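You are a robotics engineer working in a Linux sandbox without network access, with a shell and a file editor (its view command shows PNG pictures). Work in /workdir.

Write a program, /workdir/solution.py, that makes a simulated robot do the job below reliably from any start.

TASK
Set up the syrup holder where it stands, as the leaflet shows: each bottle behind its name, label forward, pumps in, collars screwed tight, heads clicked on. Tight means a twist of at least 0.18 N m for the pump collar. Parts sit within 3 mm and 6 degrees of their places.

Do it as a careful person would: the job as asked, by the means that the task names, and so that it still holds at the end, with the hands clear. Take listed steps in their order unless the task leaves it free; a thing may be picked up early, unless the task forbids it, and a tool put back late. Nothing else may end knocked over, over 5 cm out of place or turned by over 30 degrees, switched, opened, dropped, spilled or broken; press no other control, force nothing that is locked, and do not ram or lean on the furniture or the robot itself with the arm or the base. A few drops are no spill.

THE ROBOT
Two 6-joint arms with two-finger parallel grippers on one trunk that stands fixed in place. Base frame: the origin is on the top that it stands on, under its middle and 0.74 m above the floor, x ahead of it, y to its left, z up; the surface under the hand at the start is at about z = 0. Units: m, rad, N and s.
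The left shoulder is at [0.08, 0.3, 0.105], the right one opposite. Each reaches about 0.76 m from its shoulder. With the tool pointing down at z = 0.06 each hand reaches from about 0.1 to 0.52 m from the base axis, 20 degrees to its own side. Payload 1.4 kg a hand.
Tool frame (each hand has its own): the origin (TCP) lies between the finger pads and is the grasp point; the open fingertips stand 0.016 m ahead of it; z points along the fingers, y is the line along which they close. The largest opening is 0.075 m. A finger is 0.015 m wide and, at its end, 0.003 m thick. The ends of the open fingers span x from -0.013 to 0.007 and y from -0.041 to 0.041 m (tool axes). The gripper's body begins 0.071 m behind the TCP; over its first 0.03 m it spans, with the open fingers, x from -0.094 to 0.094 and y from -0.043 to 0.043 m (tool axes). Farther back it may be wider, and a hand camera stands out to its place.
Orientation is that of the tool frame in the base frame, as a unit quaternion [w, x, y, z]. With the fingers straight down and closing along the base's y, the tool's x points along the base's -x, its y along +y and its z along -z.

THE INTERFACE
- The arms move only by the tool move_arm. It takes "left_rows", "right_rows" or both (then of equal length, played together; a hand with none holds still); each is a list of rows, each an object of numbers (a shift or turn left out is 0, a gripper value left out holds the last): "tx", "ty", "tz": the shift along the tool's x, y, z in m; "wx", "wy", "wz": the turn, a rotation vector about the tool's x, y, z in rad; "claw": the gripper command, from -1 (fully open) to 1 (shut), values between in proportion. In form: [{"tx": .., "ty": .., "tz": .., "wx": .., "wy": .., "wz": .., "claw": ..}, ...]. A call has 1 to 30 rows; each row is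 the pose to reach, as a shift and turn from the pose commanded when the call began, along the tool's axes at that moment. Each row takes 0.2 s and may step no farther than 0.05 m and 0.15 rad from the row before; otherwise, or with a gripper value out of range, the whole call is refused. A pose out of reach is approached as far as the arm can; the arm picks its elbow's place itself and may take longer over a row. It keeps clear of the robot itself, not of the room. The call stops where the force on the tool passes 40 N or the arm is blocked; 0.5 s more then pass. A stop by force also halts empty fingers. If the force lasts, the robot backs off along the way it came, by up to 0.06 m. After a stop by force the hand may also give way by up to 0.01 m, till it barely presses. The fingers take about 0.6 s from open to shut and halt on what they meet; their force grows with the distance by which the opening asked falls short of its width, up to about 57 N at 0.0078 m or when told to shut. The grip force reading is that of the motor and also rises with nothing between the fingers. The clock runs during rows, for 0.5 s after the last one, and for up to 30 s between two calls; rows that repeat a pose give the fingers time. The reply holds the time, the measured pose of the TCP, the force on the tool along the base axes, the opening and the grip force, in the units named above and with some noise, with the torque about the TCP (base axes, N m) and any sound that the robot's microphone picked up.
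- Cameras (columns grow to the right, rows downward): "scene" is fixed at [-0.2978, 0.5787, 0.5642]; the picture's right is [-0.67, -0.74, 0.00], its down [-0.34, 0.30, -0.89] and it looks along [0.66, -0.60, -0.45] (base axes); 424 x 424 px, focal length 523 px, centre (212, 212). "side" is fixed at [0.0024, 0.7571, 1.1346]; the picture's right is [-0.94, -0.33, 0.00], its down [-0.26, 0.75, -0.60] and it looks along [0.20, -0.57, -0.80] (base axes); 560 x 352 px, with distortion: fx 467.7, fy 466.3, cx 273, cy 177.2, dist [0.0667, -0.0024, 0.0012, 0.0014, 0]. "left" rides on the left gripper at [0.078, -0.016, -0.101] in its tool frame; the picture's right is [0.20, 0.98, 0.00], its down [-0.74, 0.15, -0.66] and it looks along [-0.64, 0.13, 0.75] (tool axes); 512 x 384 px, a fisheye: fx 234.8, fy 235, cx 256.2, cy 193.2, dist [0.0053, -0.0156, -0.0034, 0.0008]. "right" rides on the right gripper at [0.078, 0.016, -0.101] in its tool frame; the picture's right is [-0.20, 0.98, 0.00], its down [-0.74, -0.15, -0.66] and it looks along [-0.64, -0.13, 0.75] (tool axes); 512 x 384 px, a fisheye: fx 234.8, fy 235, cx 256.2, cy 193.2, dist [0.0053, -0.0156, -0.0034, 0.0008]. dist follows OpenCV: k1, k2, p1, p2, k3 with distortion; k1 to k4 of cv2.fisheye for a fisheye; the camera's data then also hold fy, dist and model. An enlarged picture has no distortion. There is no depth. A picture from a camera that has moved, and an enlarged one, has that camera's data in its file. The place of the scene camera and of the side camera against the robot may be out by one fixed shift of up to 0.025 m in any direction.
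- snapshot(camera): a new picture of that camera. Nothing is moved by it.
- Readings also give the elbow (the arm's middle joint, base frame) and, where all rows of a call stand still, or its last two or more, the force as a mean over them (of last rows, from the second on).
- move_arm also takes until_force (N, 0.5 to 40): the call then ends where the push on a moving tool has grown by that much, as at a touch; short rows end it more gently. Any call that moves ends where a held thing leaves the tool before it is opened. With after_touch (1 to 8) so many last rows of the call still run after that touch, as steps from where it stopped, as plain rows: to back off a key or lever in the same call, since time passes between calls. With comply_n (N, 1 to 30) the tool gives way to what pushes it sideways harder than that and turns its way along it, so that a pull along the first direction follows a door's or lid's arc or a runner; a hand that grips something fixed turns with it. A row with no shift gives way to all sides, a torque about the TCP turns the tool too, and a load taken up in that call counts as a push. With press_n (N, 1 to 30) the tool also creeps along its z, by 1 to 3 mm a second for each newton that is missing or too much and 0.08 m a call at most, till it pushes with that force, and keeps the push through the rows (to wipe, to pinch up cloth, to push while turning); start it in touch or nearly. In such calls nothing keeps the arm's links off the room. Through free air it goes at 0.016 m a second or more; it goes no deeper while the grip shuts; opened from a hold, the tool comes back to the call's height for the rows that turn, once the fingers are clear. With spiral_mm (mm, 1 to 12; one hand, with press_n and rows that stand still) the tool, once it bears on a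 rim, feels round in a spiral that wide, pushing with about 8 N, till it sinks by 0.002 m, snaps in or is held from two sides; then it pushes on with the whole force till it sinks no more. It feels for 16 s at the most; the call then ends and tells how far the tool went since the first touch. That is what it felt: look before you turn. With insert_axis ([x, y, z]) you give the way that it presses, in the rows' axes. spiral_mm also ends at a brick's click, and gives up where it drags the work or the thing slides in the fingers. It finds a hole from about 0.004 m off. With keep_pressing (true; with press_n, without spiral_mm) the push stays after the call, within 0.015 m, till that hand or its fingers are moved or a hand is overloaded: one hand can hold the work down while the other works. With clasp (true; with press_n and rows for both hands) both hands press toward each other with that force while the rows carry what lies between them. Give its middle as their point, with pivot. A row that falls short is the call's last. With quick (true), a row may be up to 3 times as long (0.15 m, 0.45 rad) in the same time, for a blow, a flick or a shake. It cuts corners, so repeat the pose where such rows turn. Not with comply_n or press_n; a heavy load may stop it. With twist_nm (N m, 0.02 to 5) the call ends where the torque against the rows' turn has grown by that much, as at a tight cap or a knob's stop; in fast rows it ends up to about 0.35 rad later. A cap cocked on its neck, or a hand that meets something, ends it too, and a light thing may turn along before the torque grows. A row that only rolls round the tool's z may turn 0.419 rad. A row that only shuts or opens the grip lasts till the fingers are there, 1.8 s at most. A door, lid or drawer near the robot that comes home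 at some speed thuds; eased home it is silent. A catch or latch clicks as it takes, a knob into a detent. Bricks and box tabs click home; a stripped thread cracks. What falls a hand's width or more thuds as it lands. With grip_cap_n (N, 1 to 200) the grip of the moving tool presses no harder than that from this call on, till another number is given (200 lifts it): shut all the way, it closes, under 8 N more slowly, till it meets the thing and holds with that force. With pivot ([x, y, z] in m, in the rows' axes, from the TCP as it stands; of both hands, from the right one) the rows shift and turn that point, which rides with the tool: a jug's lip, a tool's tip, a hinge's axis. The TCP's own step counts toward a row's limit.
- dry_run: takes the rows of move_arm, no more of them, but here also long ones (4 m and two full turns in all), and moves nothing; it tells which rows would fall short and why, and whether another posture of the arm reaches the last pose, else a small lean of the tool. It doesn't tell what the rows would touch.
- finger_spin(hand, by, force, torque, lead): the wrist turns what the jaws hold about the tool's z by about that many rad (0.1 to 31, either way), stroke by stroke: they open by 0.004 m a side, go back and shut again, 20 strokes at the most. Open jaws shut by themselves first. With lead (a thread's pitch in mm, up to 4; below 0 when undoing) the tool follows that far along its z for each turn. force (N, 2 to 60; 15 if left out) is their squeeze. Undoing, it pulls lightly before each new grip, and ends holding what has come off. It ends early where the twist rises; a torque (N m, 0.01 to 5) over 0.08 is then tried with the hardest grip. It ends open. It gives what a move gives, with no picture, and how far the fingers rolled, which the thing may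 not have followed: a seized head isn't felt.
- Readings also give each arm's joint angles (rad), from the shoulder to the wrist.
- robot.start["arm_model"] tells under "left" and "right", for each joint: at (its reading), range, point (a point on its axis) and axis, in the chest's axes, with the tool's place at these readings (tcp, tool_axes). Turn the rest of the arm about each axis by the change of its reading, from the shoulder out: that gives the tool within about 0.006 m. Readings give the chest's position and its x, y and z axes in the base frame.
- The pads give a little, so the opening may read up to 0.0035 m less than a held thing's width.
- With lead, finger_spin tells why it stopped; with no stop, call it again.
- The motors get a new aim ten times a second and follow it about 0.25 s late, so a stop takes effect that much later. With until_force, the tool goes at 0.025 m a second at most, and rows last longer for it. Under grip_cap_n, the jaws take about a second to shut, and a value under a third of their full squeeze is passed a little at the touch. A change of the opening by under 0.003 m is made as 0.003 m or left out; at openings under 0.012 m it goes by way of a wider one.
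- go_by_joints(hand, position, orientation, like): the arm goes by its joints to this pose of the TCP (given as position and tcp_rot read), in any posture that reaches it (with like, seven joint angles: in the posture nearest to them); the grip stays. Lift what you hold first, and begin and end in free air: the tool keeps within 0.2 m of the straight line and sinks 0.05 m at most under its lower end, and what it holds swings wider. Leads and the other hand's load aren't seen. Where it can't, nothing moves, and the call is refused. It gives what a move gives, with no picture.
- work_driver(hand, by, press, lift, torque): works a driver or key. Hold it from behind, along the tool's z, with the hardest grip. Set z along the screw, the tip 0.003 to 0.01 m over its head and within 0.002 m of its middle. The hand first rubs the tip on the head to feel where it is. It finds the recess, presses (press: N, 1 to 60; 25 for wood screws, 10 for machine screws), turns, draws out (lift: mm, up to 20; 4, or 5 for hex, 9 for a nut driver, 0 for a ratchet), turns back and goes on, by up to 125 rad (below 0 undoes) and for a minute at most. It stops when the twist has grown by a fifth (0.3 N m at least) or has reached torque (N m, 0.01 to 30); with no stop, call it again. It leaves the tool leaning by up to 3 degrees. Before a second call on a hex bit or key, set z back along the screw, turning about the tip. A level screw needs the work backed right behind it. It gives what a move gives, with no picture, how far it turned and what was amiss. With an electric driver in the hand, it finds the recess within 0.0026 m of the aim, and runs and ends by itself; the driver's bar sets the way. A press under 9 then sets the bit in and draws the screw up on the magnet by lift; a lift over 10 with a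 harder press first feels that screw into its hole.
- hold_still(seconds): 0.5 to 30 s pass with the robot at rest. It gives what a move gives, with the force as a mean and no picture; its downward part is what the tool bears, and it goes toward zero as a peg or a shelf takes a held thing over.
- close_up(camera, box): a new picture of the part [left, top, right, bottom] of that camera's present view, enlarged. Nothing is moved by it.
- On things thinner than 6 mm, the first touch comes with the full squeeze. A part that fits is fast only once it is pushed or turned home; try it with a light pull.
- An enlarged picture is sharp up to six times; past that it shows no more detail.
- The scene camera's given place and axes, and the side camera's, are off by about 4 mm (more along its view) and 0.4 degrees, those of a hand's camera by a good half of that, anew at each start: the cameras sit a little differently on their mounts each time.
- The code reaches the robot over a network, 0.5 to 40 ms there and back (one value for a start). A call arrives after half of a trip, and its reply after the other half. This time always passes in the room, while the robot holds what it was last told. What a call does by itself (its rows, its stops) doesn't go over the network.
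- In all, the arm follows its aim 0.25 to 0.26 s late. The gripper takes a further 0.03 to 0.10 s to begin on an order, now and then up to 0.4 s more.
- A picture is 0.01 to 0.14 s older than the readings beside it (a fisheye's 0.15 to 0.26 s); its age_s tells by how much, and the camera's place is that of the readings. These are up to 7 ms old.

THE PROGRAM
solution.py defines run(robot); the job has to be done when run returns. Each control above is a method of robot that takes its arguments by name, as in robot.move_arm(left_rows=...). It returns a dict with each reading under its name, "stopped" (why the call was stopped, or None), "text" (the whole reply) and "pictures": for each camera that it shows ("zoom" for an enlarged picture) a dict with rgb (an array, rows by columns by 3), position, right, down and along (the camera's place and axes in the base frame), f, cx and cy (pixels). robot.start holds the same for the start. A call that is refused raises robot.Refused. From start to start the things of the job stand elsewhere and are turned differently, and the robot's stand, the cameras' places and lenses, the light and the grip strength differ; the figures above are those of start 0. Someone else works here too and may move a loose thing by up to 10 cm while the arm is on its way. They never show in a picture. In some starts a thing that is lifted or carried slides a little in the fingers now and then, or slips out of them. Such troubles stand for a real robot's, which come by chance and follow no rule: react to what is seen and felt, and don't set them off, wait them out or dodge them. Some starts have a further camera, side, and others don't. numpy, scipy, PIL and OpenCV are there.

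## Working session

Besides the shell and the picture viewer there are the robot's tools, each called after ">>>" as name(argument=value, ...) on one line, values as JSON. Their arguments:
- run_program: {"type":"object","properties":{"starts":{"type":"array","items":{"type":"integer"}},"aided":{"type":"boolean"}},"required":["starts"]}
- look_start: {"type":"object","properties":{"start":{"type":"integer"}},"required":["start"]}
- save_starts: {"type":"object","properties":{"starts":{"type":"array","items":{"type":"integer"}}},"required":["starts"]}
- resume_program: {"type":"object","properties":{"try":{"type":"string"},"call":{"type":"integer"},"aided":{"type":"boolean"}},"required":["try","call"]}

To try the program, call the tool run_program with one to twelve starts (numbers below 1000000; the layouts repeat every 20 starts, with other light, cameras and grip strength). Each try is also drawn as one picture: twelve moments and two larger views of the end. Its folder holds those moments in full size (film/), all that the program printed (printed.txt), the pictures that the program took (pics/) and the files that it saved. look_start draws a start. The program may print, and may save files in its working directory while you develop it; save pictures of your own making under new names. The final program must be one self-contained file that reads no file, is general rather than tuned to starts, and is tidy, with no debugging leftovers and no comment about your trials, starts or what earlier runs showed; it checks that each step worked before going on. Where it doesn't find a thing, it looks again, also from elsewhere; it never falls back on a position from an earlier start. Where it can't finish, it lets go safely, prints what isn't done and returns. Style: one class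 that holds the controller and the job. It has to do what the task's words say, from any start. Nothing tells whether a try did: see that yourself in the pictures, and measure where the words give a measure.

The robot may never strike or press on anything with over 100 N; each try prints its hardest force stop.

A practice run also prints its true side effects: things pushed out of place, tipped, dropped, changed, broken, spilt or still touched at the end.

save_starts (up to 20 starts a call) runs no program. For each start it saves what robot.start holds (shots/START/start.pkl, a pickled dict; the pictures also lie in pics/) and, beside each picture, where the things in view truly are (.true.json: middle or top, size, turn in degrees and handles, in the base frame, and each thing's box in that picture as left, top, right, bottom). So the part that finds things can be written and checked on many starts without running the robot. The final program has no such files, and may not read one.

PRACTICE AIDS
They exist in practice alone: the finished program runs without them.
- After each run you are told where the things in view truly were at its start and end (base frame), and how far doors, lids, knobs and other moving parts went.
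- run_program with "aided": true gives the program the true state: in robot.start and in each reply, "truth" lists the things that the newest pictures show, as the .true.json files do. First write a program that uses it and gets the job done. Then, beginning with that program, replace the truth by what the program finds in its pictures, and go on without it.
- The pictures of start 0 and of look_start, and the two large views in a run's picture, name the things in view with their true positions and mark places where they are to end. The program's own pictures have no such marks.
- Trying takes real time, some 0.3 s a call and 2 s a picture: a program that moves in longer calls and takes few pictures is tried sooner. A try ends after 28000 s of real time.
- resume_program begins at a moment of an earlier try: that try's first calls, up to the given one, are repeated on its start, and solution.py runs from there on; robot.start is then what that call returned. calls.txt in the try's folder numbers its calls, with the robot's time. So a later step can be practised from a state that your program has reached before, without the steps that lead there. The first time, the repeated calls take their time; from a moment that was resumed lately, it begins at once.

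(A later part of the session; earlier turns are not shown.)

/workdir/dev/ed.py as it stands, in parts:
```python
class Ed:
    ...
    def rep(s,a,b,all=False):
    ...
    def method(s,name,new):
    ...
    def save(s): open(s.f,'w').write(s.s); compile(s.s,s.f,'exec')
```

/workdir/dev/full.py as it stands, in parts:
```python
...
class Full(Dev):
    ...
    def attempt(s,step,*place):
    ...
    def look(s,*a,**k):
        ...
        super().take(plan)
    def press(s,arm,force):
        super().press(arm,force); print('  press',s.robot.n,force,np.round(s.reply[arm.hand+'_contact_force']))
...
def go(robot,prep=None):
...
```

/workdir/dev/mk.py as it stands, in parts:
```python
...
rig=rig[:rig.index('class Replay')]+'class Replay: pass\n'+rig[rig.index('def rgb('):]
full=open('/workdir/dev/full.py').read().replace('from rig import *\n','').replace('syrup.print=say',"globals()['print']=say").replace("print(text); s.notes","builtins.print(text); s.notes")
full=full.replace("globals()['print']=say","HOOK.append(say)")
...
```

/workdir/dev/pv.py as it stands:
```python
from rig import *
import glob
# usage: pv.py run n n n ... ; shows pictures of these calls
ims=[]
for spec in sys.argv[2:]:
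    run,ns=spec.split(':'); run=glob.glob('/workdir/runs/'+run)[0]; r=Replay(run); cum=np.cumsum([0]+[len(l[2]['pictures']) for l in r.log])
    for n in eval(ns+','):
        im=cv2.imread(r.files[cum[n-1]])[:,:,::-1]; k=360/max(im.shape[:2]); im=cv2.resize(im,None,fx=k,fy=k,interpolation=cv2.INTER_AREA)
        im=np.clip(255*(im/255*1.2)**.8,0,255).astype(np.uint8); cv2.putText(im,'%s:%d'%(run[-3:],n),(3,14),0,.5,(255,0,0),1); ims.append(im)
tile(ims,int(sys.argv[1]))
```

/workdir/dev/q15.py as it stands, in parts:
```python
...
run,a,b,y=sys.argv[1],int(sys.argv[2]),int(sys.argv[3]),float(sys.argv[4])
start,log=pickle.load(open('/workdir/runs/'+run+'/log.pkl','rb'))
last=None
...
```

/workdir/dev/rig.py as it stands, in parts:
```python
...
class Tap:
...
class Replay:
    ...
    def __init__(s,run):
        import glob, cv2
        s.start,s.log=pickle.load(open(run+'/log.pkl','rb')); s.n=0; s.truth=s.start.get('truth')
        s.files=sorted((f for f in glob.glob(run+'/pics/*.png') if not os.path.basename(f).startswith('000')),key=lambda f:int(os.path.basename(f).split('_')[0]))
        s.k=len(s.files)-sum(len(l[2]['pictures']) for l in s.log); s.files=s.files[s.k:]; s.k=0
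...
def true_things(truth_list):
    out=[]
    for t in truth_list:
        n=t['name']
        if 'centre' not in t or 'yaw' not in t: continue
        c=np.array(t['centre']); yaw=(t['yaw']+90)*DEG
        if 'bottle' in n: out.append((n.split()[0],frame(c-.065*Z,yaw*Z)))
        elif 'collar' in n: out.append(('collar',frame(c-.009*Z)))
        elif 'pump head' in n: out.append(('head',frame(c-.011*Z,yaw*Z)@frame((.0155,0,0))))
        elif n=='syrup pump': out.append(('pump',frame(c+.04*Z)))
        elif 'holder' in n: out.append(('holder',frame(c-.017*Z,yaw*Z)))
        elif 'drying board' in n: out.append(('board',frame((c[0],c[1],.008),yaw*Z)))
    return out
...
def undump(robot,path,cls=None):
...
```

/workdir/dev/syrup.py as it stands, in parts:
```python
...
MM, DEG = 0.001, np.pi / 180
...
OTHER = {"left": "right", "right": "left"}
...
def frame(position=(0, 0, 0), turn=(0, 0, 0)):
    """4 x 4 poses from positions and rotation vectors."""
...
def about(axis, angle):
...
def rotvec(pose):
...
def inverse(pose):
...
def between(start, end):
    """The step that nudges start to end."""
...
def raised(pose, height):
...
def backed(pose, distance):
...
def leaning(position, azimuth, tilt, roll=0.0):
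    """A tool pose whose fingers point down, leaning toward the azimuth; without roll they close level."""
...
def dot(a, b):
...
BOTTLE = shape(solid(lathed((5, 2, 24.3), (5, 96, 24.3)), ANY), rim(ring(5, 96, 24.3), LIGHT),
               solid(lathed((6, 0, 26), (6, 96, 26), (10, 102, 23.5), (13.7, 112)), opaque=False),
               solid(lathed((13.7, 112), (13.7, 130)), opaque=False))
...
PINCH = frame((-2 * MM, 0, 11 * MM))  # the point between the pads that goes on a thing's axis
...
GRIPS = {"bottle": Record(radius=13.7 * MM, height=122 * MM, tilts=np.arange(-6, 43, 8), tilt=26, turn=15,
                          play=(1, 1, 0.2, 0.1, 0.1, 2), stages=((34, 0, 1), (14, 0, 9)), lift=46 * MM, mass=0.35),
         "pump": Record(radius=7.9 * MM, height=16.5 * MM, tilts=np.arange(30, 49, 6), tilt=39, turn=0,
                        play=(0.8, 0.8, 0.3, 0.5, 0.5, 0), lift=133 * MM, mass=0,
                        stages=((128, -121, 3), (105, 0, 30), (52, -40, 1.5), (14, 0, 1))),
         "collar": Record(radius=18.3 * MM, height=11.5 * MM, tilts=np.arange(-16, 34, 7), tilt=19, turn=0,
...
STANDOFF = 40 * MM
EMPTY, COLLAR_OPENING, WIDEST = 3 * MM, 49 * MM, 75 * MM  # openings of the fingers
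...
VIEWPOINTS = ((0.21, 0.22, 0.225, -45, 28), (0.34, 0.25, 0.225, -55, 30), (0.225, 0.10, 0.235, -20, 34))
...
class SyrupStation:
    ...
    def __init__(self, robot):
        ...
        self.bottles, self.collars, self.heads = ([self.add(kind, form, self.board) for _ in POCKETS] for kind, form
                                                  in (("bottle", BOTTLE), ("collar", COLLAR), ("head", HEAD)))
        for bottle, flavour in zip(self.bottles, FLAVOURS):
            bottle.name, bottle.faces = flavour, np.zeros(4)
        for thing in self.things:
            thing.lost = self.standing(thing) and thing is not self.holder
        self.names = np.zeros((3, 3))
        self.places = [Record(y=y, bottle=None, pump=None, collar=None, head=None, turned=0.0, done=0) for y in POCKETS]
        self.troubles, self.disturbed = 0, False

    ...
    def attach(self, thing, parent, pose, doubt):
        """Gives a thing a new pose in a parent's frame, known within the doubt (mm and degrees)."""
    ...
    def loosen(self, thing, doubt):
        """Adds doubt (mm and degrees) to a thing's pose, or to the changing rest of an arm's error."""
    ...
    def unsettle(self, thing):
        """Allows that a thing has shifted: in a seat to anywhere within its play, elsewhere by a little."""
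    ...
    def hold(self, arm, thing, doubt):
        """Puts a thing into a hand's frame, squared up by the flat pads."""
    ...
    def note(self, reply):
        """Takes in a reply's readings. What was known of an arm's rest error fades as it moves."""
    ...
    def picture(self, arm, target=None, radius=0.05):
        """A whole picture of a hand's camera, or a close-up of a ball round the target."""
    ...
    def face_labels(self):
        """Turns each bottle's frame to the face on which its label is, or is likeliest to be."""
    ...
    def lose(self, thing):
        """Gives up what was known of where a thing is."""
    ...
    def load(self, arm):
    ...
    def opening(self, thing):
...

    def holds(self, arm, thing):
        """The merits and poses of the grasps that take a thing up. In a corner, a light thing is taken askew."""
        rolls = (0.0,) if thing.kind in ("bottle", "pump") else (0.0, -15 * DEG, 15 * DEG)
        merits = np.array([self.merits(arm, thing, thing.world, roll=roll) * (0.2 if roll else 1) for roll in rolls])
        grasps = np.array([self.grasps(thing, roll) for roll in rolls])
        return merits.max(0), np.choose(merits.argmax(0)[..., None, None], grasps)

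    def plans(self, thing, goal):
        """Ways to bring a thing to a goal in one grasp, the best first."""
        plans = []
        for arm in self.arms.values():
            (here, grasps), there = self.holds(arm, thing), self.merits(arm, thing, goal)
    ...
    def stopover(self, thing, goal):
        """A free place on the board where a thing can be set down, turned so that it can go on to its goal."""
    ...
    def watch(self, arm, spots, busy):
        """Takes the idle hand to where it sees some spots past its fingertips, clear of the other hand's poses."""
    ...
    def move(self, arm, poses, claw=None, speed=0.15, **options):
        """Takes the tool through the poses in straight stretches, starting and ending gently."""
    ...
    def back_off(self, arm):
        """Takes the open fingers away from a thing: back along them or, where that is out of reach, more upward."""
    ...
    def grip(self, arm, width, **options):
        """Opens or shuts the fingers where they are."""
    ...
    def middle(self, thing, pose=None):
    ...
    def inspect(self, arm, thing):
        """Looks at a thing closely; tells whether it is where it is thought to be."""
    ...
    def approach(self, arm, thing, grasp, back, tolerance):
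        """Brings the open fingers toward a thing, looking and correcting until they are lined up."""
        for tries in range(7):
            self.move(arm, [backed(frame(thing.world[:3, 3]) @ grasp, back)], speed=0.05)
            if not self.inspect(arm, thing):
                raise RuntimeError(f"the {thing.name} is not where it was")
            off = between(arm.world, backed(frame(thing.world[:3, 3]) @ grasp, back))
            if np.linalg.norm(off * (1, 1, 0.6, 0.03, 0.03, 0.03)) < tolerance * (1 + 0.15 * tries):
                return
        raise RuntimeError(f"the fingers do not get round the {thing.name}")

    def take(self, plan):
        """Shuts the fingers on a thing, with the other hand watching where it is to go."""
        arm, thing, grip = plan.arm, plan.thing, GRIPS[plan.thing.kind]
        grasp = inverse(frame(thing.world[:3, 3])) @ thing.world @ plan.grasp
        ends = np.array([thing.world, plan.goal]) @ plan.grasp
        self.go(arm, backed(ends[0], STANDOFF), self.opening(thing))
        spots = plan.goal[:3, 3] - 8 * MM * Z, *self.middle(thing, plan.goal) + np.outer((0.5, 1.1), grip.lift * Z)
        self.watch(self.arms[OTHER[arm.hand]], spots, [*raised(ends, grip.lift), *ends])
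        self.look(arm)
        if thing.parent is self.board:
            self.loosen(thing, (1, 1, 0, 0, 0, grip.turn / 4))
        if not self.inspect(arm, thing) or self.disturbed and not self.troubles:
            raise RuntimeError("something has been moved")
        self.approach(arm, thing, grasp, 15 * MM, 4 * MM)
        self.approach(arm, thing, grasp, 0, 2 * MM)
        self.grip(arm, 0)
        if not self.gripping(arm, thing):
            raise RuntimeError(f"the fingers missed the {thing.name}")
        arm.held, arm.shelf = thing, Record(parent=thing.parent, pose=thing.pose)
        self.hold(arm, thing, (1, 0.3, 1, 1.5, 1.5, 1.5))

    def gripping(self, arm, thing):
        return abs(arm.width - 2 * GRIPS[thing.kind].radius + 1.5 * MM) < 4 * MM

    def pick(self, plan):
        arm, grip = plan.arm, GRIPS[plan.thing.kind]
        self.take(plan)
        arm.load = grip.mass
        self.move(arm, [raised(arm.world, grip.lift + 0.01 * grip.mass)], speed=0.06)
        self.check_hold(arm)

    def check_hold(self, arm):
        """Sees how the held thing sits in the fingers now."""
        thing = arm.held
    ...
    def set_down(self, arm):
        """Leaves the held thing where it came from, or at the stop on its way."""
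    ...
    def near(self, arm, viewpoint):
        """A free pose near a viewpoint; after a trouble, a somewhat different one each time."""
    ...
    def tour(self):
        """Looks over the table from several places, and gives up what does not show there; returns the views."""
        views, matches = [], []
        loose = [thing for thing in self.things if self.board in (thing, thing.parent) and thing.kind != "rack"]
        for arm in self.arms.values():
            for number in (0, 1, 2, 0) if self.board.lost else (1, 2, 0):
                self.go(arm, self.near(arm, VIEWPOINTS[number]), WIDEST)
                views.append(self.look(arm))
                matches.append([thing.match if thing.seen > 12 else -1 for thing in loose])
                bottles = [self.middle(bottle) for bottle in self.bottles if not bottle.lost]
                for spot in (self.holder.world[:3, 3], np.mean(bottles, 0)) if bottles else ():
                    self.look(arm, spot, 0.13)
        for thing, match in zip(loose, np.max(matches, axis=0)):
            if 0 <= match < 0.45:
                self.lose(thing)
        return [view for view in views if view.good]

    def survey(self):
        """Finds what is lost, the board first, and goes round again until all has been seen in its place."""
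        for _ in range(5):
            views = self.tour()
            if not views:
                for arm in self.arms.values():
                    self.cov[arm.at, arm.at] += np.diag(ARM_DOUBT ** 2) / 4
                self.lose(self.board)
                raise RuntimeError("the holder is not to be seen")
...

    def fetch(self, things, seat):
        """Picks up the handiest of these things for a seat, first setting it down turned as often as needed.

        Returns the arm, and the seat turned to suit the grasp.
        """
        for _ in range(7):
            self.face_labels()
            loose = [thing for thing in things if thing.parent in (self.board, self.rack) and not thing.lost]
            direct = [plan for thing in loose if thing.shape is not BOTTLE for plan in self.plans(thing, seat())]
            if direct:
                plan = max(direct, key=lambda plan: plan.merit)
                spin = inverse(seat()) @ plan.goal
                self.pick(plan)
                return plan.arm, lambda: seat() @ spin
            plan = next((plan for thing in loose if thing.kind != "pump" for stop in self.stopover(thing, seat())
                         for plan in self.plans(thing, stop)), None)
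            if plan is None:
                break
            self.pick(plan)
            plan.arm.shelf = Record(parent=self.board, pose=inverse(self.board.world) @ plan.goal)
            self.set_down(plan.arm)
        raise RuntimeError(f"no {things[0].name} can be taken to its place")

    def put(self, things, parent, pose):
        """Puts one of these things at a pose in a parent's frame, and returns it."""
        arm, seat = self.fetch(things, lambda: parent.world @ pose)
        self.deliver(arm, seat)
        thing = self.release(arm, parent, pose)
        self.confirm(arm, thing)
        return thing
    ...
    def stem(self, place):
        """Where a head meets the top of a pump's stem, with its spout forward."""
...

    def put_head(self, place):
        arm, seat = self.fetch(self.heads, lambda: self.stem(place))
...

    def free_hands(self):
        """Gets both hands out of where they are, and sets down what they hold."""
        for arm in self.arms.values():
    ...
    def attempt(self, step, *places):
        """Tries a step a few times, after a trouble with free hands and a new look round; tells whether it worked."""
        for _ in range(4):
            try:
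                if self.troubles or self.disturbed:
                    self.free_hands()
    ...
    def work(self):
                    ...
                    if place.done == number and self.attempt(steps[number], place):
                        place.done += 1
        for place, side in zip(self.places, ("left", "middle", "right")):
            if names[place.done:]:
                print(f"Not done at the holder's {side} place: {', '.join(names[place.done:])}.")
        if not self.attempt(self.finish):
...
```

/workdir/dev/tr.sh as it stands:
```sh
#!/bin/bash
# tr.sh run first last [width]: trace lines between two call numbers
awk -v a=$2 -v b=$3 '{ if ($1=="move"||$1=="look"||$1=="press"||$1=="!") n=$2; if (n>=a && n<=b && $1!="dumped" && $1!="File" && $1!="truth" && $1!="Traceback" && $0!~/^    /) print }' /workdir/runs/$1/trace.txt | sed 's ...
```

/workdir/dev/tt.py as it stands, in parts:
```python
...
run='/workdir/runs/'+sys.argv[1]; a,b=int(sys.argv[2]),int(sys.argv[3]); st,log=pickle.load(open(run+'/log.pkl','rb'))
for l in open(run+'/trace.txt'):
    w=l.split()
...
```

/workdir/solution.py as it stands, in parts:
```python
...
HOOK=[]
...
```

View /workdir/pics/m.png

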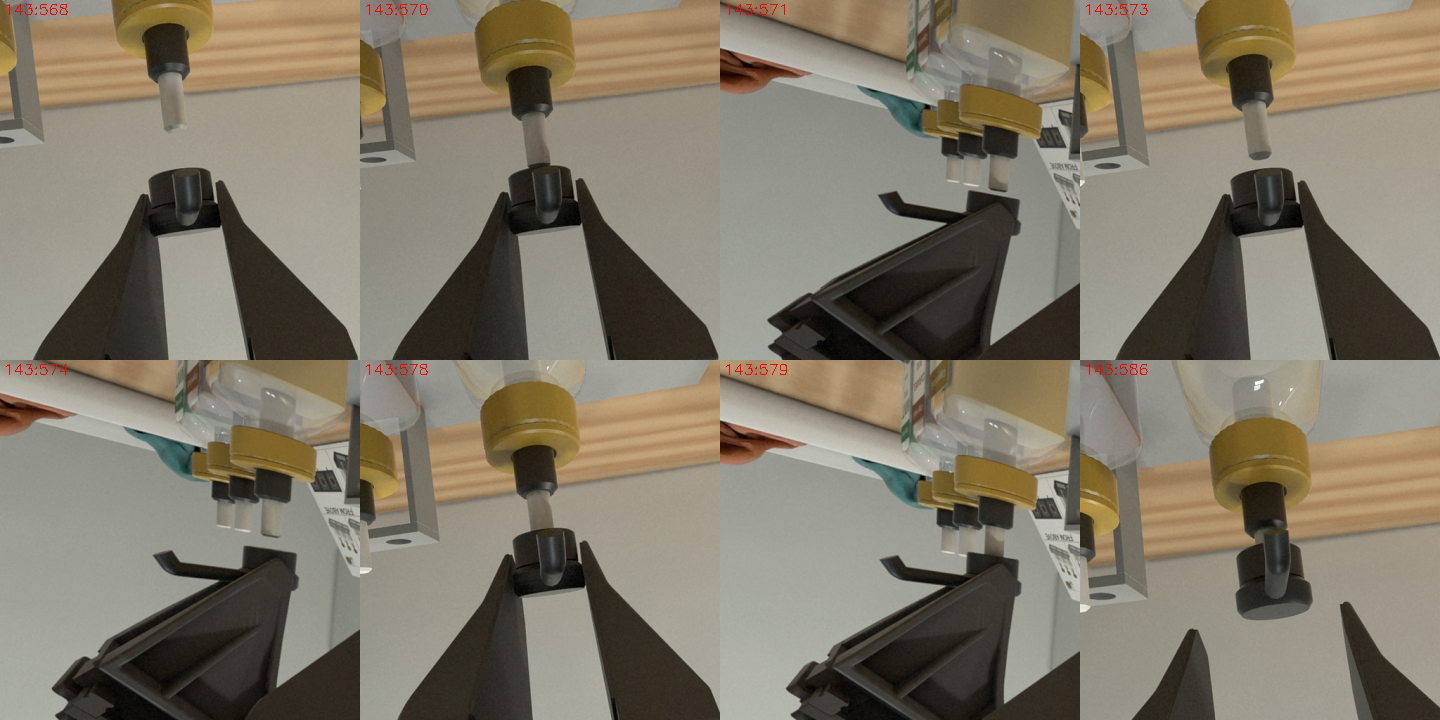

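```bash
cd /workdir/dev; cat > q16.py <<'E'
from rig import *
import glob,re
rows=[]
for run in sorted(glob.glob('/workdir/runs/'+sys.argv[1])):
    try: start,log=pickle.load(open(run+'/log.pkl','rb'))
    except Exception as e: continue
    L=open(run+'/trace.txt').read().split('#### ')
    for seg in L:
        if not seg.startswith('put_head') or 'snap' not in seg: continue
        n0=int(re.search(r'call (\d+)',seg).group(1)); s=pickle.load(open(run+'/s%03d.pkl'%n0,'rb')); hy=rotvec(s['holder'].world)[2]/DEG
        seg=seg[seg.rindex('  take head'):]
        H=re.findall(r'look (\d+) (\w) .*held\(([-\d.]+) ([-\d.]+) ([-\d.]+) \| ([-\d.]+) ([-\d.]+) ([-\d.]+)\)',seg)
        def true(n,p):
            for m in range(n,n-5,-1):
                D=[x for x in log[m-1][2].get('truth',[]) if 'pump head' in x['name']]
                if D:
                    d=min(D,key=lambda x:np.linalg.norm(np.array(x['centre'])/MM-p)); 
                    if np.linalg.norm(np.array(d['centre'])/MM-p)<50: return d['yaw']+90
            return np.nan
        w=lambda a:(a+180)%360-180
        e=[w(float(h[7])-hy-true(int(h[0]),np.array(h[2:5],float))) for h in H]
        p=np.array(H[0][2:5],float); roll=w(true(int(H[0][0]),p)-true(int(H[0][0])-3,p-(0,0,18)))
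        az=re.search(r' (left|right) (\S+) (\S+)',seg).groups()
        rows.append((e[0],e[-1],roll)); print(run[-7:],n0,az[0][0],az[2],'first %.1f last %.1f roll %.0f'%rows[-1],end=' | ' if len(rows)%3 else '\n')
r=np.array(rows); print('\nmean',np.nanmean(r,0),'sd',np.nanstd(r,0),'max',np.nanmax(abs(r),0))
E
python q16.py "03*"
```

```text
tart146 627 r 19/40 first 0.7 last 0.7 roll 0 | tart146 667 r 19/40 first 0.1 last 0.7 roll 0 | tart146 713 r 2/42 first -0.3 last -0.3 roll 3
tart147 526 r 17/40 first 0.7 last 0.6 roll 0 | tart147 559 r 18/33 first -0.4 last 0.6 roll 0 | tart147 594 r -10/30 first 0.9 last 1.2 roll 0
tart150 508 r 19/47 first -0.1 last 0.0 roll 0 | tart150 536 r 28/33 first -0.6 last 0.6 roll 1 | tart150 564 r -13/36 first 0.5 last 0.3 roll 1
tart151 553 r 20/40 first -0.9 last 0.2 roll 1 | tart151 585 r 19/33 first 1.4 last 1.5 roll 0 | tart151 617 r -12/36 first 1.2 last 1.1 roll 0
tart152 495 r 17/40 first -0.2 last 0.1 roll 0 | tart152 538 r 16/33 first 0.5 last 0.3 roll 0 | tart152 570 r -10/30 first 0.2 last 0.2 roll 1
tart156 542 r 29/33 first -0.3 last 0.6 roll 0 | tart156 570 r 19/33 first -0.3 last 0.2 roll 0 | tart156 599 r -8/30 first 1.1 last 0.4 roll 0
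tart157 621 r 30/40 first -0.1 last -0.2 roll -1 | tart157 656 r 9/47 first -1.3 last -1.8 roll 0 | tart157 699 r -10/36 first 0.5 last 0.4 roll 0
tart158 521 r 16/40 first -0.1 last 1.0 roll 1 | tart158 553 r 16/33 first -0.8 last 0.0 roll 1 | tart158 615 r -3/40 first -0.2 last 0.6 roll 0
tart143 553 r 9/47 first -0.5 last 6.5 roll 0 | tart143 586 r 19/33 first 0.2 last 0.3 roll 0 | tart143 616 r -11/36 first 1.0 last 0.2 roll 0
tart149 653 l 4/42 first -0.3 last 0.1 roll 0 | tart149 789 l -32/33 first 0.3 last 0.4 roll 0 | tart149 848 r 27/33 first -1.0 last 0.2 roll 1
tart160 584 l -12/33 first 0.5 last 0.1 roll 1 | tart160 618 r 27/40 first -1.1 last 0.1 roll 0 | tart160 666 r -9/42 first 1.3 last 0.2 roll 0
tart161 605 r 17/47 first -0.2 last -0.4 roll 0 | tart161 634 r 17/40 first 0.1 last 0.9 roll 0 | tart161 664 r -14/36 first 1.0 last 0.9 roll 0
tart162 564 r 20/40 first -0.6 last 0.2 roll 0 | tart162 593 r -1/36 first 0.4 last 0.2 roll 0 | tart162 626 r 10/33 first -1.0 last 0.1 roll 0
tart164 598 r 19/40 first 0.3 last -0.5 roll 0 | tart164 640 r 20/33 first -0.5 last -0.2 roll 1 | tart164 673 r 10/47 first -0.6 last -1.4 roll 0
tart165 536 r 15/40 first 0.0 last 0.1 roll 0 | tart168 598 r 18/40 first -0.1 last 0.2 roll 0 | tart168 642 r 28/26 first -0.2 last 0.6 roll 0
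tart173 526 r 28/33 first 0.8 last 1.1 roll -1 | tart173 556 r 18/33 first -0.2 last 0.7 roll 1 | tart173 662 r -8/30 first 0.7 last -0.1 roll 0
tart174 554 r 18/40 first 1.2 last 1.1 roll 0 | tart174 593 r 1/42 first -9.5 last 0.0 roll 0 | tart174 623 r 49/36 first -2.0 last -0.7 roll 1
tart175 558 r 20/40 first -0.1 last 0.5 roll 1 | tart175 606 r 19/33 first -0.1 last 0.7 roll 0 | tart175 636 r -12/36 first 0.1 last 0.6 roll 1
tart179 544 r 18/40 first 0.4 last 0.9 roll 0 | tart179 577 r 18/33 first -0.1 last 0.3 roll 0 | tart179 622 r -8/30 first 0.4 last 0.8 roll 0

mean [-0.1251  0.417   0.2456] sd [1.4272 0.9847 0.6006] max [9.4944 6.4742 3.    ]
```

```bash
cd /workdir/dev; python tt.py 032_start174 593 620 "pump head" 2>&1 | cut -c1-150; python pv.py 4 "032_start174:597,599,601,604"
```

```text
593 r Z ok hea 46:0.89 | true ([250, 75, 185], -90.0, 1)
596 r W ok van 26:0.35 hea 50:0.24 | true ([250, 75, 185], -90.0, 1)
597 r Z ok hea 56:0.68 | true ([250, 75, 185], -90.0, 1)
599 r Z ok hea 49:0.73 | true ([250, 75, 185], -90.0, 1)
601 r Z ok hea 49:0.73 | true ([250, 75, 185], -90.0, 1)
604 r Z ok hea 32:0.57 held(322.0 -152.3 22.1 | -4.9 -2.1 80.1) | true ([250, 75, 186], -90.0, 1)
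606 l W ok hea 25:1.00 held(253.3 -15.8 205.0 | 2.2 0.2 6.3) | true ([252, -17, 216], -79.0, 3)
607 r W ok hea 30:0.80 held(253.1 -15.5 205.1 | 2.0 -0.3 6.0) | true ([252, -17, 216], -79.0, 3)
608 r Z ok hea 31:0.87 held(253.4 -15.4 205.1 | 0.8 -1.6 8.3) | true ([252, -17, 216], -79.0, 3)
610 r Z ok hea 31:0.94 held(252.5 -1.2 192.2 | -0.6 -0.5 0.4) | true ([251, 0, 203], -89.0, 2)
611 l Z ok hea 26:0.77 held(251.7 -1.2 192.5 | -0.2 -0.2 0.6) | true ([251, 0, 203], -89.0, 2)
615 r Z ok hea 31:0.97 held(251.8 -1.2 183.6 | -0.3 0.6 -0.6) | true ([250, 0, 194], -90.0, 1)
616 l Z ok hea 25:0.72 held(251.5 -1.1 183.7 | -0.0 0.7 -0.6) | true ([250, 0, 194], -90.0, 1)
618 r Z ok van 28:0.43 hea 24:0.96 held(251.1 -1.4 174.9 | 0.6 2.5 -0.3) | true ([250, 75, 186], -90.0, 0)
619 l Z ok hea 22:0.77 held(251.0 -1.4 174.9 | 0.4 2.5 -0.4) | true ([250, 75, 186], -90.0, 0)
```

View /workdir/pics/m.png

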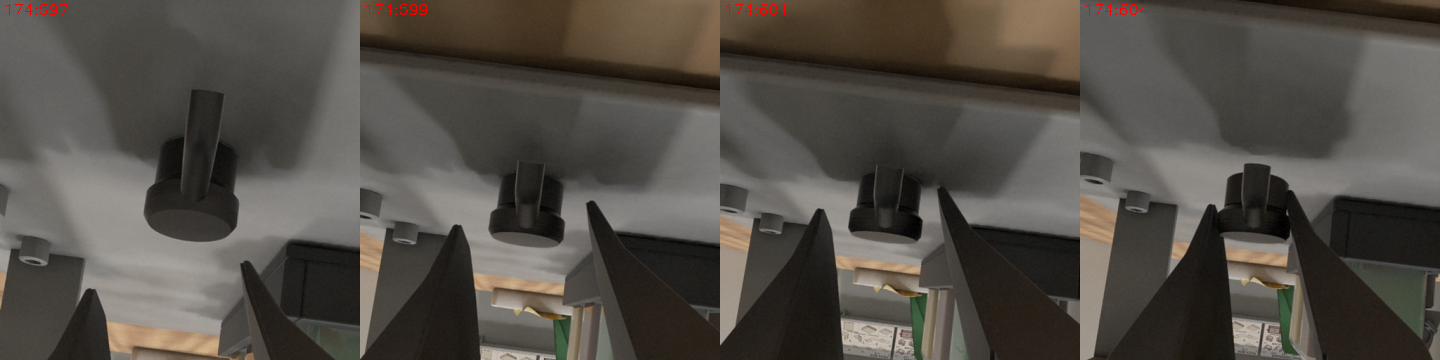

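```bash
cd /workdir/dev; cat > q17.py <<'E'
from rig import *
import glob,re
rows=[]
for run in sorted(glob.glob('/workdir/runs/'+sys.argv[1])):
    try: start,log=pickle.load(open(run+'/log.pkl','rb')); s=pickle.load(open(run+'/end.pkl','rb'))
    except Exception as e: continue
    T=[r['truth'] for _,_,r in log if 'truth' in r]
    out=[]
    for p in s['places']:
        if p.head is None: continue
        est=rotvec(inverse(s['holder'].world)@p.head.world)[2]/DEG
        for t in T[::-1]:
            D=[x for x in t if 'pump head' in x['name'] and np.linalg.norm(np.array(x['centre'])-p.head.world[:3,3])<.04]
            if D: out.append('%.1f/%.0f'%(est,D[0]['yaw']+90)); rows.append(est-D[0]['yaw']-90); break
    print(run[-7:],*out,end=' | ')
r=np.array(rows); print('\nmean',r.mean(),'sd',r.std(),'max',abs(r).max())
E
python q17.py "03*"; sed -n 584,589p ../runs/032_start143/calls.txt | cut -c1-150
```

```text
tart143 | tart146 0.0/0 -2.2/-2 -1.5/-1 | tart147 -2.7/-2 -0.9/-1 -2.8/-3 | tart149 | tart150 -1.2/-1 -0.6/-1 0.4/0 | tart151 -0.3/-1 -1.7/-2 -1.3/-3 | tart152 1.1/1 -0.5/-1 -3.4/-3 | tart156 -0.3/0 -1.2/-1 1.2/-1 | tart157 -1.3/-1 3.6/1 -0.7/-1 | tart158 -1.1/-2 -1.2/-1 -1.0/-2 | tart143 | tart143 -5.3/-7 -2.0/-2 -0.4/-2 | tart149 -0.7/-1 -0.4/0 -1.3/-2 | tart160 -1.0/-1 -1.3/-1 -1.1/-1 | tart161 -0.5/0 -0.9/-1 -2.5/-3 | tart162 -1.4/-2 -0.6/-1 -2.1/-2 | tart164 0.2/0 -3.0/-2 -0.0/0 | tart165 0.2/0 | tart168 -2.4/-3 -2.1/-3 | tart173 -0.8/-1 -2.6/-3 -2.5/-3 | tart174 0.2/0 1.1/0 -0.3/0 | tart175 -2.0/-2 -0.7/-1 -2.4/-4 | tart179 -1.6/-2 -0.8/-1 -5.3/-2 | 
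mean 0.26403512708861254 sd 0.837762444716315 max 3.2869801580056617
584 962.0 s move_arm
585 963.8 s move_arm
586 963.8 s close_up
587 990.6 s move_arm
588 995.3 s move_arm
589 995.4 s snapshot
```

```bash
cd /workdir/dev; cat > t3.py <<'E'
def run(robot):
    r=Tap(robot); HOOK.append(builtins.print)
    s=undump(r,'/workdir/runs/032_start143/s586.pkl',Full); s.note(robot.start); s.loud=False
    place=s.places[0]; head=place.head; arm=s.arms['right']
    def show(tag):
        D=[(x['name'][:10],x['centre'],x['yaw'],x['tilt']) for x in r.truth if any(k in x['name'] for k in('pump','bottle')) and abs(x['centre'][1]-.075)<.02 and x['centre'][0]<.3]
        print(tag,D,s.reply['right_torque'],s.reply['right_contact_force'],s.reply['stopped'])
    grasp=leaning(GRIPS['head'].height*Z,3*DEG,44*DEG)@inverse(PINCH)
    s.approach(arm,head,grasp,15*MM,4*MM); s.approach(arm,head,grasp,0,2*MM); show('before')
    s.grip(arm,0); s.inspect(arm,head); show('grip')
    for a in (3,3,4,-10,-10,15):
        c=frame(head.world[:3,3]); s.move(arm,[c@about(Z,a*DEG)@inverse(c)@arm.world],speed=.03,twist_nm=.25); s.picture(arm); show('turn %d'%a)
    s.grip(arm,44*MM); s.picture(arm); show('open')
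    s.back_off(arm)
E
python mk.py t3.py
```

```text
(no output)
```

>>> resume_program(try="032_start143", call=586, aided=true)

```text
start 143: the program crashed; ended at 978 s after 14 calls; force stops 0; side effects: syrup head0 is still touched; picture: runs/033_start143/film.png
truly, at the start (base frame, m): vanilla syrup bottle middle [0.42, 0.102, 0.073], turned -90.0 degrees; syrup pump middle [0.425, -0.062, 0.094], turned -90.0 degrees; caramel syrup bottle middle [0.437, 0.007, 0.073], turned -69.0 degrees; syrup pump middle [0.425, -0.127, 0.094], turned -90.0 degrees; mint syrup bottle middle [0.438, 0.21, 0.073], turned -99.0 degrees; syrup pump middle [0.425, -0.192, 0.094], turned -90.0 degrees; pump collar middle [0.223, 0.185, 0.017], turned 90.0 degrees; pump head middle [0.22, -0.186, 0.019], turned 0.0 degrees; pump collar middle [0.291, 0.185, 0.017], turned 90.0 degrees; pump head middle [0.282, -0.186, 0.019], turned 0.0 degrees; pump collar middle [0.353, 0.185, 0.017], turned 90.0 degrees; pump head middle [0.344, -0.186, 0.019], turned 0.0 degrees; syrup leaflet middle [0.566, -0.487, 0.133], turned -95.0 degrees; small drying board middle [0.335, 0.0, 0.067], turned -90.0 degrees; syrup holder middle [0.265, 0.0, 0.025], turned -90.0 degrees; yellow bar cloth middle [0.321, 0.699, 0.023], its own corners [[0.331, 0.802, 0.012], [0.331, 0.694, 0.005], [0.335, 0.575, 0.038], [0.234, 0.734, 0.005]], 33% lying open
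truly, at the end (base frame, m): vanilla syrup bottle middle [0.265, 0.074, 0.081], turned -91.0 degrees; syrup pump middle [0.266, -0.074, 0.106], turned -71.0 degrees; caramel syrup bottle middle [0.265, 0.0, 0.081], turned -92.0 degrees; syrup pump middle [0.266, 0.001, 0.106], turned -60.0 degrees; mint syrup bottle middle [0.266, -0.075, 0.081], turned -92.0 degrees; syrup pump middle [0.265, 0.074, 0.106], turned -22.0 degrees; pump collar middle [0.266, -0.075, 0.143], turned 138.0 degrees; pump head middle [0.249, 0.076, 0.186], turned -96.0 degrees; pump collar middle [0.265, 0.0, 0.143], turned 30.0 degrees; pump head middle [0.282, -0.186, 0.019], turned 0.0 degrees; pump collar middle [0.264, 0.074, 0.143], turned 70.0 degrees; pump head middle [0.344, -0.186, 0.019], turned 0.0 degrees; syrup holder middle [0.265, 0.0, 0.025], turned -90.0 degrees; small drying board middle [0.335, 0.0, 0.067], turned -90.0 degrees
before [('vanilla sy', [0.266, 0.075, 0.081], -92.0, 0), ('syrup pump', [0.266, 0.075, 0.106], -23.0, 0), ('pump head', [0.25, 0.077, 0.186], -97.0, 1), ('pump colla', [0.266, 0.075, 0.143], 69.0, 0)] [-0.03, 0.01, 0.01] [1.3, 4.6, 4.0] None
grip [('vanilla sy', [0.266, 0.075, 0.081], -92.0, 0), ('syrup pump', [0.266, 0.074, 0.106], -23.0, 0), ('pump head', [0.25, 0.076, 0.186], -97.0, 1), ('pump colla', [0.266, 0.075, 0.143], 69.0, 0)] [0.04, -0.1, -0.06] [-0.3, -1.6, -0.5] None
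turn 3 [('vanilla sy', [0.266, 0.075, 0.081], -90.0, 0), ('syrup pump', [0.266, 0.074, 0.106], -21.0, 0), ('pump head', [0.25, 0.076, 0.186], -94.0, 1), ('pump colla', [0.266, 0.075, 0.143], 71.0, 0)] [0.0, -0.04, -0.05] [-0.2, 3.2, 1.5] None
turn 3 [('vanilla sy', [0.265, 0.075, 0.081], -88.0, 0), ('syrup pump', [0.265, 0.074, 0.106], -18.0, 0), ('pump head', [0.25, 0.075, 0.186], -91.0, 1), ('pump colla', [0.265, 0.075, 0.143], 74.0, 0)] [-0.02, -0.01, 0.0] [0.4, 4.2, 2.1] None
turn 4 [('vanilla sy', [0.265, 0.075, 0.081], -87.0, 0), ('syrup pump', [0.265, 0.075, 0.106], -18.0, 0), ('pump head', [0.25, 0.074, 0.186], -87.0, 1), ('pump colla', [0.265, 0.075, 0.143], 75.0, 0)] [-0.03, -0.03, -0.05] [0.2, 3.7, 1.8] None
turn -10 [('vanilla sy', [0.265, 0.074, 0.081], -91.0, 0), ('syrup pump', [0.265, 0.074, 0.106], -22.0, 0), ('pump head', [0.249, 0.076, 0.186], -96.0, 1), ('pump colla', [0.264, 0.074, 0.143], 70.0, 0)] [0.0, 0.0, 0.05] [0.5, -2.7, -0.1] None
Traceback (most recent call last):
  File "solution.py", line 1664, in run
    c=frame(head.world[:3,3]); s.move(arm,[c@about(Z,a*DEG)@inverse(c)@arm.world],speed=.03,twist_nm=.25); s.picture(arm); show('turn %d'%a)
                               ~~~~~~^^^^^^^^^^^^^^^^^^^^^^^^^^^^^^^^^^^^^^^^^^^^^^^^^^^^^^^^^^^^^^^^^^^^
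  File "solution.py", line 1582, in move
    w0=arm.world; ok=super().move(arm,*a,**k); r.log[-1][1]['play']=arm.play
                     ~~~~~~~~~~~~^^^^^^^^^^^^
  File "solution.py", line 1050, in move
    raise RuntimeError(f"the {arm.hand} hand cannot reach so far")
RuntimeError: the right hand cannot reach so far
```

```bash
cd /workdir/dev; cat sv.py; cat dry.py | head -80
```

```text
"""replay the first survey of a run; sv.py run [calls to show]"""
from rig import *
class S(Dev):
    loud=True; views={}
    def look(s,arm,target=None,radius=.06):
        v=super().look(arm,target,radius); s.views[s.robot.n]=v
        if s.robot.truth and target is None: print('      hol',s.holder.seen,round(s.holder.match,2),fmt(s.holder.world))
        return v
    def find(s,t,views):
        super().find(t,views); print('found',t.name,t.lost,fmt(inverse(s.holder.world)@t.world))
    if len(sys.argv)>3:
        def go(s,arm,goal,claw=None): s.move(arm,[goal])
    def picture(s,arm,target=None,radius=.05): return super().picture(arm,target,radius)
r=Replay('/workdir/runs/'+sys.argv[1]); s=S(r); s.rise(); s.survey(); print(errors(s,r.truth))
if len(sys.argv)>2: tile([shown(s.views[n],1.0) for n in eval(sys.argv[2])],3)
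"""Kinematic dry run of the job's planning on a layout: perfect arms, perfect sight."""
from rig import *
import json,glob
class Dry(SyrupStation):
    def __init__(s,n):
        st=pickle.load(open('/workdir/shots/%d/start.pkl'%n,'rb')); super().__init__(Record(start=st,n=0)); s.out=[]
        T=[]
        for f in glob.glob('/workdir/shots/%d/pics/*.true.json'%n):
            j=json.load(open(f)); j=j if isinstance(j,list) else next(v for v in j.values() if isinstance(v,list))
            for x in true_things(j):
                if not any(x[0]==y[0] and np.allclose(x[1],y[1],atol=2e-3) for y in T): T.append(x)
        g=lambda k:[p for m,p in T if m==k]
        s.board.pose=g('board')[0]; B=inverse(s.board.pose); s.holder.pose=B@g('holder')[0]
        for b in s.bottles: b.pose=B@g(b.name)[0]; b.faces[0]=1
        for c,p in zip(s.collars,g('collar')): c.pose=B@p
        for c,p in zip(s.heads,g('head')): c.pose=B@p
        s.missing=(3-len(g('collar')),3-len(g('head')))
        for t in s.things: t.lost=False
        s.names=np.eye(3); s.troubles=0; s.update(); s.least=1; s.reply={'stopped':None}; s.moves=0
    def move(s,arm,poses,claw=None,speed=.15,**k):
        poses=np.array(poses); sl=s.reaches(arm,poses).min(); s.moves+=1
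        if sl<0.02: s.out.append('SLACK%.2f'%sl)
        arm.joints=joints_for(arm.foot,poses[-1]); arm.read=poses[-1]
        if claw is not None: arm.width=claw
        s.update(); return True
    def grip(s,arm,width,**k):
        arm.width=width or 2*GRIPS[s.target.kind].radius-1*MM; s.update()
    def look(s,arm,target=None,radius=0):
        for t in s.things: t.seen,t.match=99,.9
        return Record(good=True)
    def take(s,plan):
        thing=plan.thing; s.target=thing; t=plan.goal@plan.grasp
        s.out.append('%s:%s%d/%d'%(thing.name[:3],plan.arm.hand[0],np.degrees(np.arctan2(t[1,2],t[0,2])),round(np.degrees(np.arccos(-t[2,2]))))); super().take(plan)
    def survey(s): pass
    def click(s,arm,place,seat): s.move(arm,[s.holding_at(arm,raised(seat(),-.012))]); return True
    def sweep(s,c):
        k=super().sweep(c); s.target=c; s.out.append('T%s%d'%(k.arm.hand[0],10*len(k.grasps)-10)); return k
    def screw(s,arm,collar,angle,sink,speed):
        super().screw(arm,collar,angle,sink,speed); return speed>.1 or angle<5*DEG
    def attempt(s,step,*place): step(*place); return True
    def press(s,arm,f): pass
if __name__=='__main__':
    for n in eval(sys.argv[1]):
        s=Dry(n); t=time.time()
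        try: s.work()
        except RuntimeError as x: s.out.append('FAIL '+str(x)); dump(s,'/tmp/f%d.pkl'%n)
        print(n,s.missing if any(s.missing) else '','%.0fs'%(time.time()-t),*s.out,flush=True)
```

```bash
cd /workdir/dev; ./tr.sh 032_start149 845 856 200; grep -B12 -A3 "Trouble: the left hand found no free way" ../runs/032_start149/trace.txt | cut -c1-200 | tail -18;  grep -A12 "Trouble: the left hand found no free way" ../runs/032_start149/trace.txt | grep File | cut -c1-120; grep -l "no free way" ../runs/03*/trace.txt
```

```text
 press 845 0 [ 1.0 -0.0 3.]
 move 847 l by [-18.5 11.7 33.5] 0° off [-2.1 -0.2 -6.6] [ 1.0 0.9 -0.5] F [ 1.0 1.0 -3.] w 43.9
 look 848 l Z ok hea 55:0.89
 err boa(-0 -1 -0°) pum(0 0) pum(0 -1) pum(1 -0) van(1 -1 1°) car(0 -0 0°) min(-0 -0 -0°) col(-0 -1) col(-0 -0) col(1 -1) hea(1 -0 -1°) hea(1 -1 -0°) hea(0 -1 -0°)
#### put_head y=-75 call 848 t=1499
 take head (147.2 -130.0 10.1 | -0.0 1.2 -96.0) left -86/13 -12/12 to (161.4 -118.6 8.8 | 0.1 0.0 -22.4)
 ! 849 move_arm None ['left hand out of reach, approached as far as the arm can: row 11 (row 11: the arm would meet the other arm; short by 0.009 m and 0.017 rad)']
 move 849 l by [ -33.3 -173.7 -151.2] 57° off [ 9.2 11.9 80.9] [-2.3 -1.8 5.4] F [ 1.0 -6.0 4.] w 43.9
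Trouble: the left hand found no free way.
RuntimeError: the left hand found no free way
 RECOVER call 849
 move 850 l by [194.6 375.4 74.6] 33° off [ 2.3 -3.8 1.6] [ 0.7 0.3 -0.2] F [1.0 0.0 2.] w 74.8
 look 851 l W ok 
 look 852 l Z ok 
 look 853 l Z ok 
 move 854 l by [-120.1 -153.4 27.1] 38° off [-2.3 0.8 0.3] [-0.2 0.1 -0.1] F [1.0 0.0 0.] w 74.8
 look 855 l W ok 
 look 856 l Z ok 
  look 844 r Z ok hea 21:0.90 held(205.5 43.4 176.2 | 0.4 -0.2 -1.6)
  off [  0.1   0.  -12. ]
  press 845 0 [ 1. -0.  3.]
  move 847 l by [-18.5  11.7  33.5] 0° off [-2.1 -0.2 -6.6] [ 1.   0.9 -0.5] F [ 1.  1. -3.] w 43.9
  look 848 l Z ok hea 55:0.89
  truth vani 215 125 81 y-92 t0; pump 216 49 106 y-82 t0; cara 216 50 81 y-91 t0; pump 215 -25 106 y-66 t0; mint 215 -25 81 y-93 t0; pump 215 125 106 y-92 t0; coll 215 125 143 y141 t0; head 162 -109 1
  err boa(-0 -1 -0°) pum(0 0) pum(0 -1) pum(1 -0) van(1 -1 1°) car(0 -0 0°) min(-0 -0 -0°) col(-0 -1) col(-0 -0) col(1 -1) hea(1 -0 -1°) hea(1 -1 -0°) hea(0 -1 -0°)
#### put_head y=-75 call 848 t=1499
dumped s848.pkl at call 848
  take head (147.2 -130.0 10.1 | -0.0 1.2 -96.0) left -86/13 -12/12 to (161.4 -118.6 8.8 | 0.1 0.0 -22.4)
   ! 849 move_arm None ['left hand out of reach, approached as far as the arm can: row 11 (row 11: the arm would meet the other arm; short by 0.009 m and 0.017 rad)']
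  move 849 l by [ -33.3 -173.7 -151.2] 57° off [ 9.2 11.9 80.9] [-2.3 -1.8  5.4] F [ 1. -6.  4.] w 43.9
Trouble: the left hand found no free way.
Traceback (most recent call last):
  File "solution.py", line 1322, in fetch
    self.pick(plan)
  File "solution.py", line 1322, in fetch
  File "solution.py", line 1162, in pick
  File "solution.py", line 1634, in take
  File "solution.py", line 1141, in take
../runs/030_start143/trace.txt
../runs/030_start149/trace.txt
../runs/030_start157/trace.txt
../runs/032_start149/trace.txt
../runs/032_start165/trace.txt
```

```bash
cd /workdir/dev; cat > e32.py <<'E'
from ed import Ed
e=Ed()
e.rep("self.troubles, self.disturbed = 0, False","self.troubles, self.disturbed, self.tried = 0, False, []")
e.method('holds','''
    def holds(self, arm, thing):
        """The merits and poses of the grasps that take a thing up. In a corner, a light thing is taken askew."""
        rolls = (0.0,) if thing.kind in ("bottle", "pump") else (0.0, -15 * DEG, 15 * DEG)
        merits = np.array([self.merits(arm, thing, thing.world, roll=roll) * (0.2 if roll else 1) for roll in rolls])
        grasps = np.array([self.grasps(thing, roll) for roll in rolls])
        for pose in self.tried:  # a grasp that has led to trouble, or one like it, is the last choice
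            off = between(pose, thing.world @ grasps) / np.repeat((0.03, 0.3), 3)
            merits *= np.where(merits > 0, 1 - 0.95 * np.exp(-dot(off, off) ** 2), 1)
        return merits.max(0), np.choose(merits.argmax(0)[..., None, None], grasps)
''')
e.rep("""            self.move(arm, [backed(frame(thing.world[:3, 3]) @ grasp, back)], speed=0.05)
            if not self.inspect(arm, thing):""","""            self.move(arm, [backed(frame(thing.world[:3, 3]) @ grasp, back)], speed=0.05)
            if not self.inspect(arm, thing):""")
e.method('take','''
    def take(self, plan):
        """Shuts the fingers on a thing, with the other hand watching where it is to go."""
        arm, thing, grip = plan.arm, plan.thing, GRIPS[plan.thing.kind]
        grasp = inverse(frame(thing.world[:3, 3])) @ thing.world @ plan.grasp
        ends = np.array([thing.world, plan.goal]) @ plan.grasp
        self.tried.append(ends[0])
        self.go(arm, backed(ends[0], STANDOFF), self.opening(thing))
        spots = plan.goal[:3, 3] - 8 * MM * Z, *self.middle(thing, plan.goal) + np.outer((0.5, 1.1), grip.lift * Z)
        self.watch(self.arms[OTHER[arm.hand]], spots, [*raised(ends, grip.lift), *ends])
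        self.look(arm)
        if thing.parent is self.board:
            self.loosen(thing, (1, 1, 0, 0, 0, grip.turn / 4))
        if not self.inspect(arm, thing) or self.disturbed and not self.troubles:
            self.tried.pop()
            raise RuntimeError("something has been moved")
        self.approach(arm, thing, grasp, 15 * MM, 4 * MM)
        self.approach(arm, thing, grasp, 0, 2 * MM)
        self.grip(arm, 0)
        if not self.gripping(arm, thing):
            raise RuntimeError(f"the fingers missed the {thing.name}")
''')
e.method('pick','''
    def pick(self, plan):
        arm, thing, grip = plan.arm, plan.thing, GRIPS[plan.thing.kind]
        self.take(plan)
        arm.held, arm.shelf, arm.load = thing, Record(parent=thing.parent, pose=thing.pose), grip.mass
        self.hold(arm, thing, (1, 0.3, 1, 1.5, 1.5, 1.5))
        self.move(arm, [raised(arm.world, grip.lift + 0.01 * grip.mass)], speed=0.06)
        self.check_hold(arm)
''')
e.rep("""                matches.append([thing.match if thing.seen > 12 else -1 for thing in loose])
""","""                matches.append([(thing.match, thing.seen * (thing.seen > 12)) for thing in loose])
""")
e.rep("""        for thing, match in zip(loose, np.max(matches, axis=0)):
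            if 0 <= match < 0.45:
                self.lose(thing)
""","""        for thing, (shares, seen) in zip(loose, np.transpose(matches, (1, 2, 0))):
            if seen.any() and not self.convincing(thing, shares[seen > 0], seen[seen > 0]):
                self.lose(thing)
""")
e.rep("""    def survey(self):
""","""    def convincing(self, thing, shares, seen):
        \"\"\"Whether a thing's outline matches well in one view, and fairly in all of them together.\"\"\"
        return shares.max() > 0.45 and np.average(shares, weights=seen) > (0.5 if thing.kind == "head" else 0.35)

    def survey(self):
""")
e.method('fetch','''
    def fetch(self, things, seat):
        """Picks up the handiest of these things for a seat, first setting it down turned as often as needed.

        Returns the arm, and the seat turned to suit the grasp.
        """
        for stops in range(7):
            self.face_labels()
            loose = [thing for thing in things if thing.parent in (self.board, self.rack) and not thing.lost]
            direct = [plan for thing in loose if thing.shape is not BOTTLE for plan in self.plans(thing, seat())]
            detours = (plan for thing in loose if thing.kind != "pump" for stop in self.stopover(thing, seat())
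                       for plan in self.plans(thing, stop))
            plan = next(detours, None) if not direct or len(self.tried) == 3 and not stops else None
            if plan:
                self.pick(plan)
                plan.arm.shelf = Record(parent=self.board, pose=inverse(self.board.world) @ plan.goal)
                self.set_down(plan.arm)
            elif direct:
                plan = max(direct, key=lambda plan: plan.merit)
                spin = inverse(seat()) @ plan.goal
                self.pick(plan)
                return plan.arm, lambda: seat() @ spin
            else:
                break
        for thing in things:
            if thing.parent is self.board:
                self.lose(thing)
        raise RuntimeError(f"no {things[0].name} can be taken to its place")
''')
e.rep("""    def free_hands(self):
""","""    def turn_spout(self, place, angle):
        \"\"\"Turns a head on its stem.\"\"\"
        head, spin = place.head, about(Z, angle)
        plan = next(iter(self.plans(head, head.world @ spin)), None)
        if plan is None:
            raise RuntimeError(f"no hand can turn the spout of the {place.bottle.name}")
        self.take(plan)
        self.move(plan.arm, [head.world @ spin @ inverse(head.world) @ plan.arm.world], speed=0.03)
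        self.grip(plan.arm, self.opening(head))
        self.attach(head, place.pump, head.pose @ spin, GRIPS["head"].play)
        self.unsettle(place.bottle)
        self.back_off(plan.arm)

    def aim_spouts(self):
        \"\"\"Looks at the heads from both sides, and turns those whose spouts do not point forward.\"\"\"
        places = [place for place in self.places if place.head]
        for _ in range(4):
            for place in places:
                self.loosen(place.head, (0.3, 0.3, 0, 0, 0, 3))
            for arm in self.arms.values():
                self.go(arm, self.near(arm, VIEWPOINTS[2]), WIDEST)
                self.look(arm)
                for place in places:
                    self.inspect(arm, place.head)
            angles = [rotvec(inverse(place.head.world) @ self.stem(place))[2] for place in places]
            askew = [(place, angle) for place, angle in zip(places, angles) if abs(angle) > 3 * DEG]
            if not askew:
                return
            for place, angle in askew:
                self.turn_spout(place, angle)
        raise RuntimeError("the spouts do not stay forward")

    def free_hands(self):
""")
e.rep("""        for _ in range(4):
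            try:
                if self.troubles or self.disturbed:""","""        self.tried = []
        for _ in range(6):
            try:
                if self.troubles or self.disturbed:""")
e.rep("""                        place.done += 1
""","""                        place.done += 1
            if not self.attempt(self.aim_spouts):
                print("Not confirmed: that all spouts point forward.")
""")
e.save()
E
python e32.py; python - <<'E'
s=open('/workdir/dev/full.py').read()
s=s.replace("    def press(s,arm,force):","""    def convincing(s,thing,shares,seen):
        o=super().convincing(thing,shares,seen); T=[p for n,p in true_things(s.robot.truth or []) if n==thing.name]; H=[p for n,p in true_things(s.robot.truth or []) if n=='holder']
        d=min([np.linalg.norm((H[0]@inverse(s.holder.world)@thing.world-p)[:2,3]) for p in T],default=-.001) if H else -.001
        print('  convincing',thing.kind,o,'%.2f %.2f %d %.0f'%(shares.max(),np.average(shares,weights=seen),len(seen),d/MM)); return o
    def turn_spout(s,place,angle):
        s.notes+=('%d:spout %.1f'%(s.robot.n,angle/DEG),); print(s.notes[-1]); super().turn_spout(place,angle)
    def aim_spouts(s):
        s.focus=s.heads; super().aim_spouts(); print('  spouts',*['%.1f'%(rotvec(inverse(s.holder.world)@p.head.world)[2]/DEG) for p in s.places if p.head])
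    def press(s,arm,force):""")
open('/workdir/dev/full.py','w').write(s)
E
cat > t3.py <<'E'
def run(robot):
    r=Tap(robot); HOOK.append(builtins.print)
    s=undump(r,'/workdir/runs/032_start143/s586.pkl',Full); s.note(robot.start); s.tried=[]
    s.attempt(s.aim_spouts)
E
python mk.py t3.py
```

```text
(no output)
```

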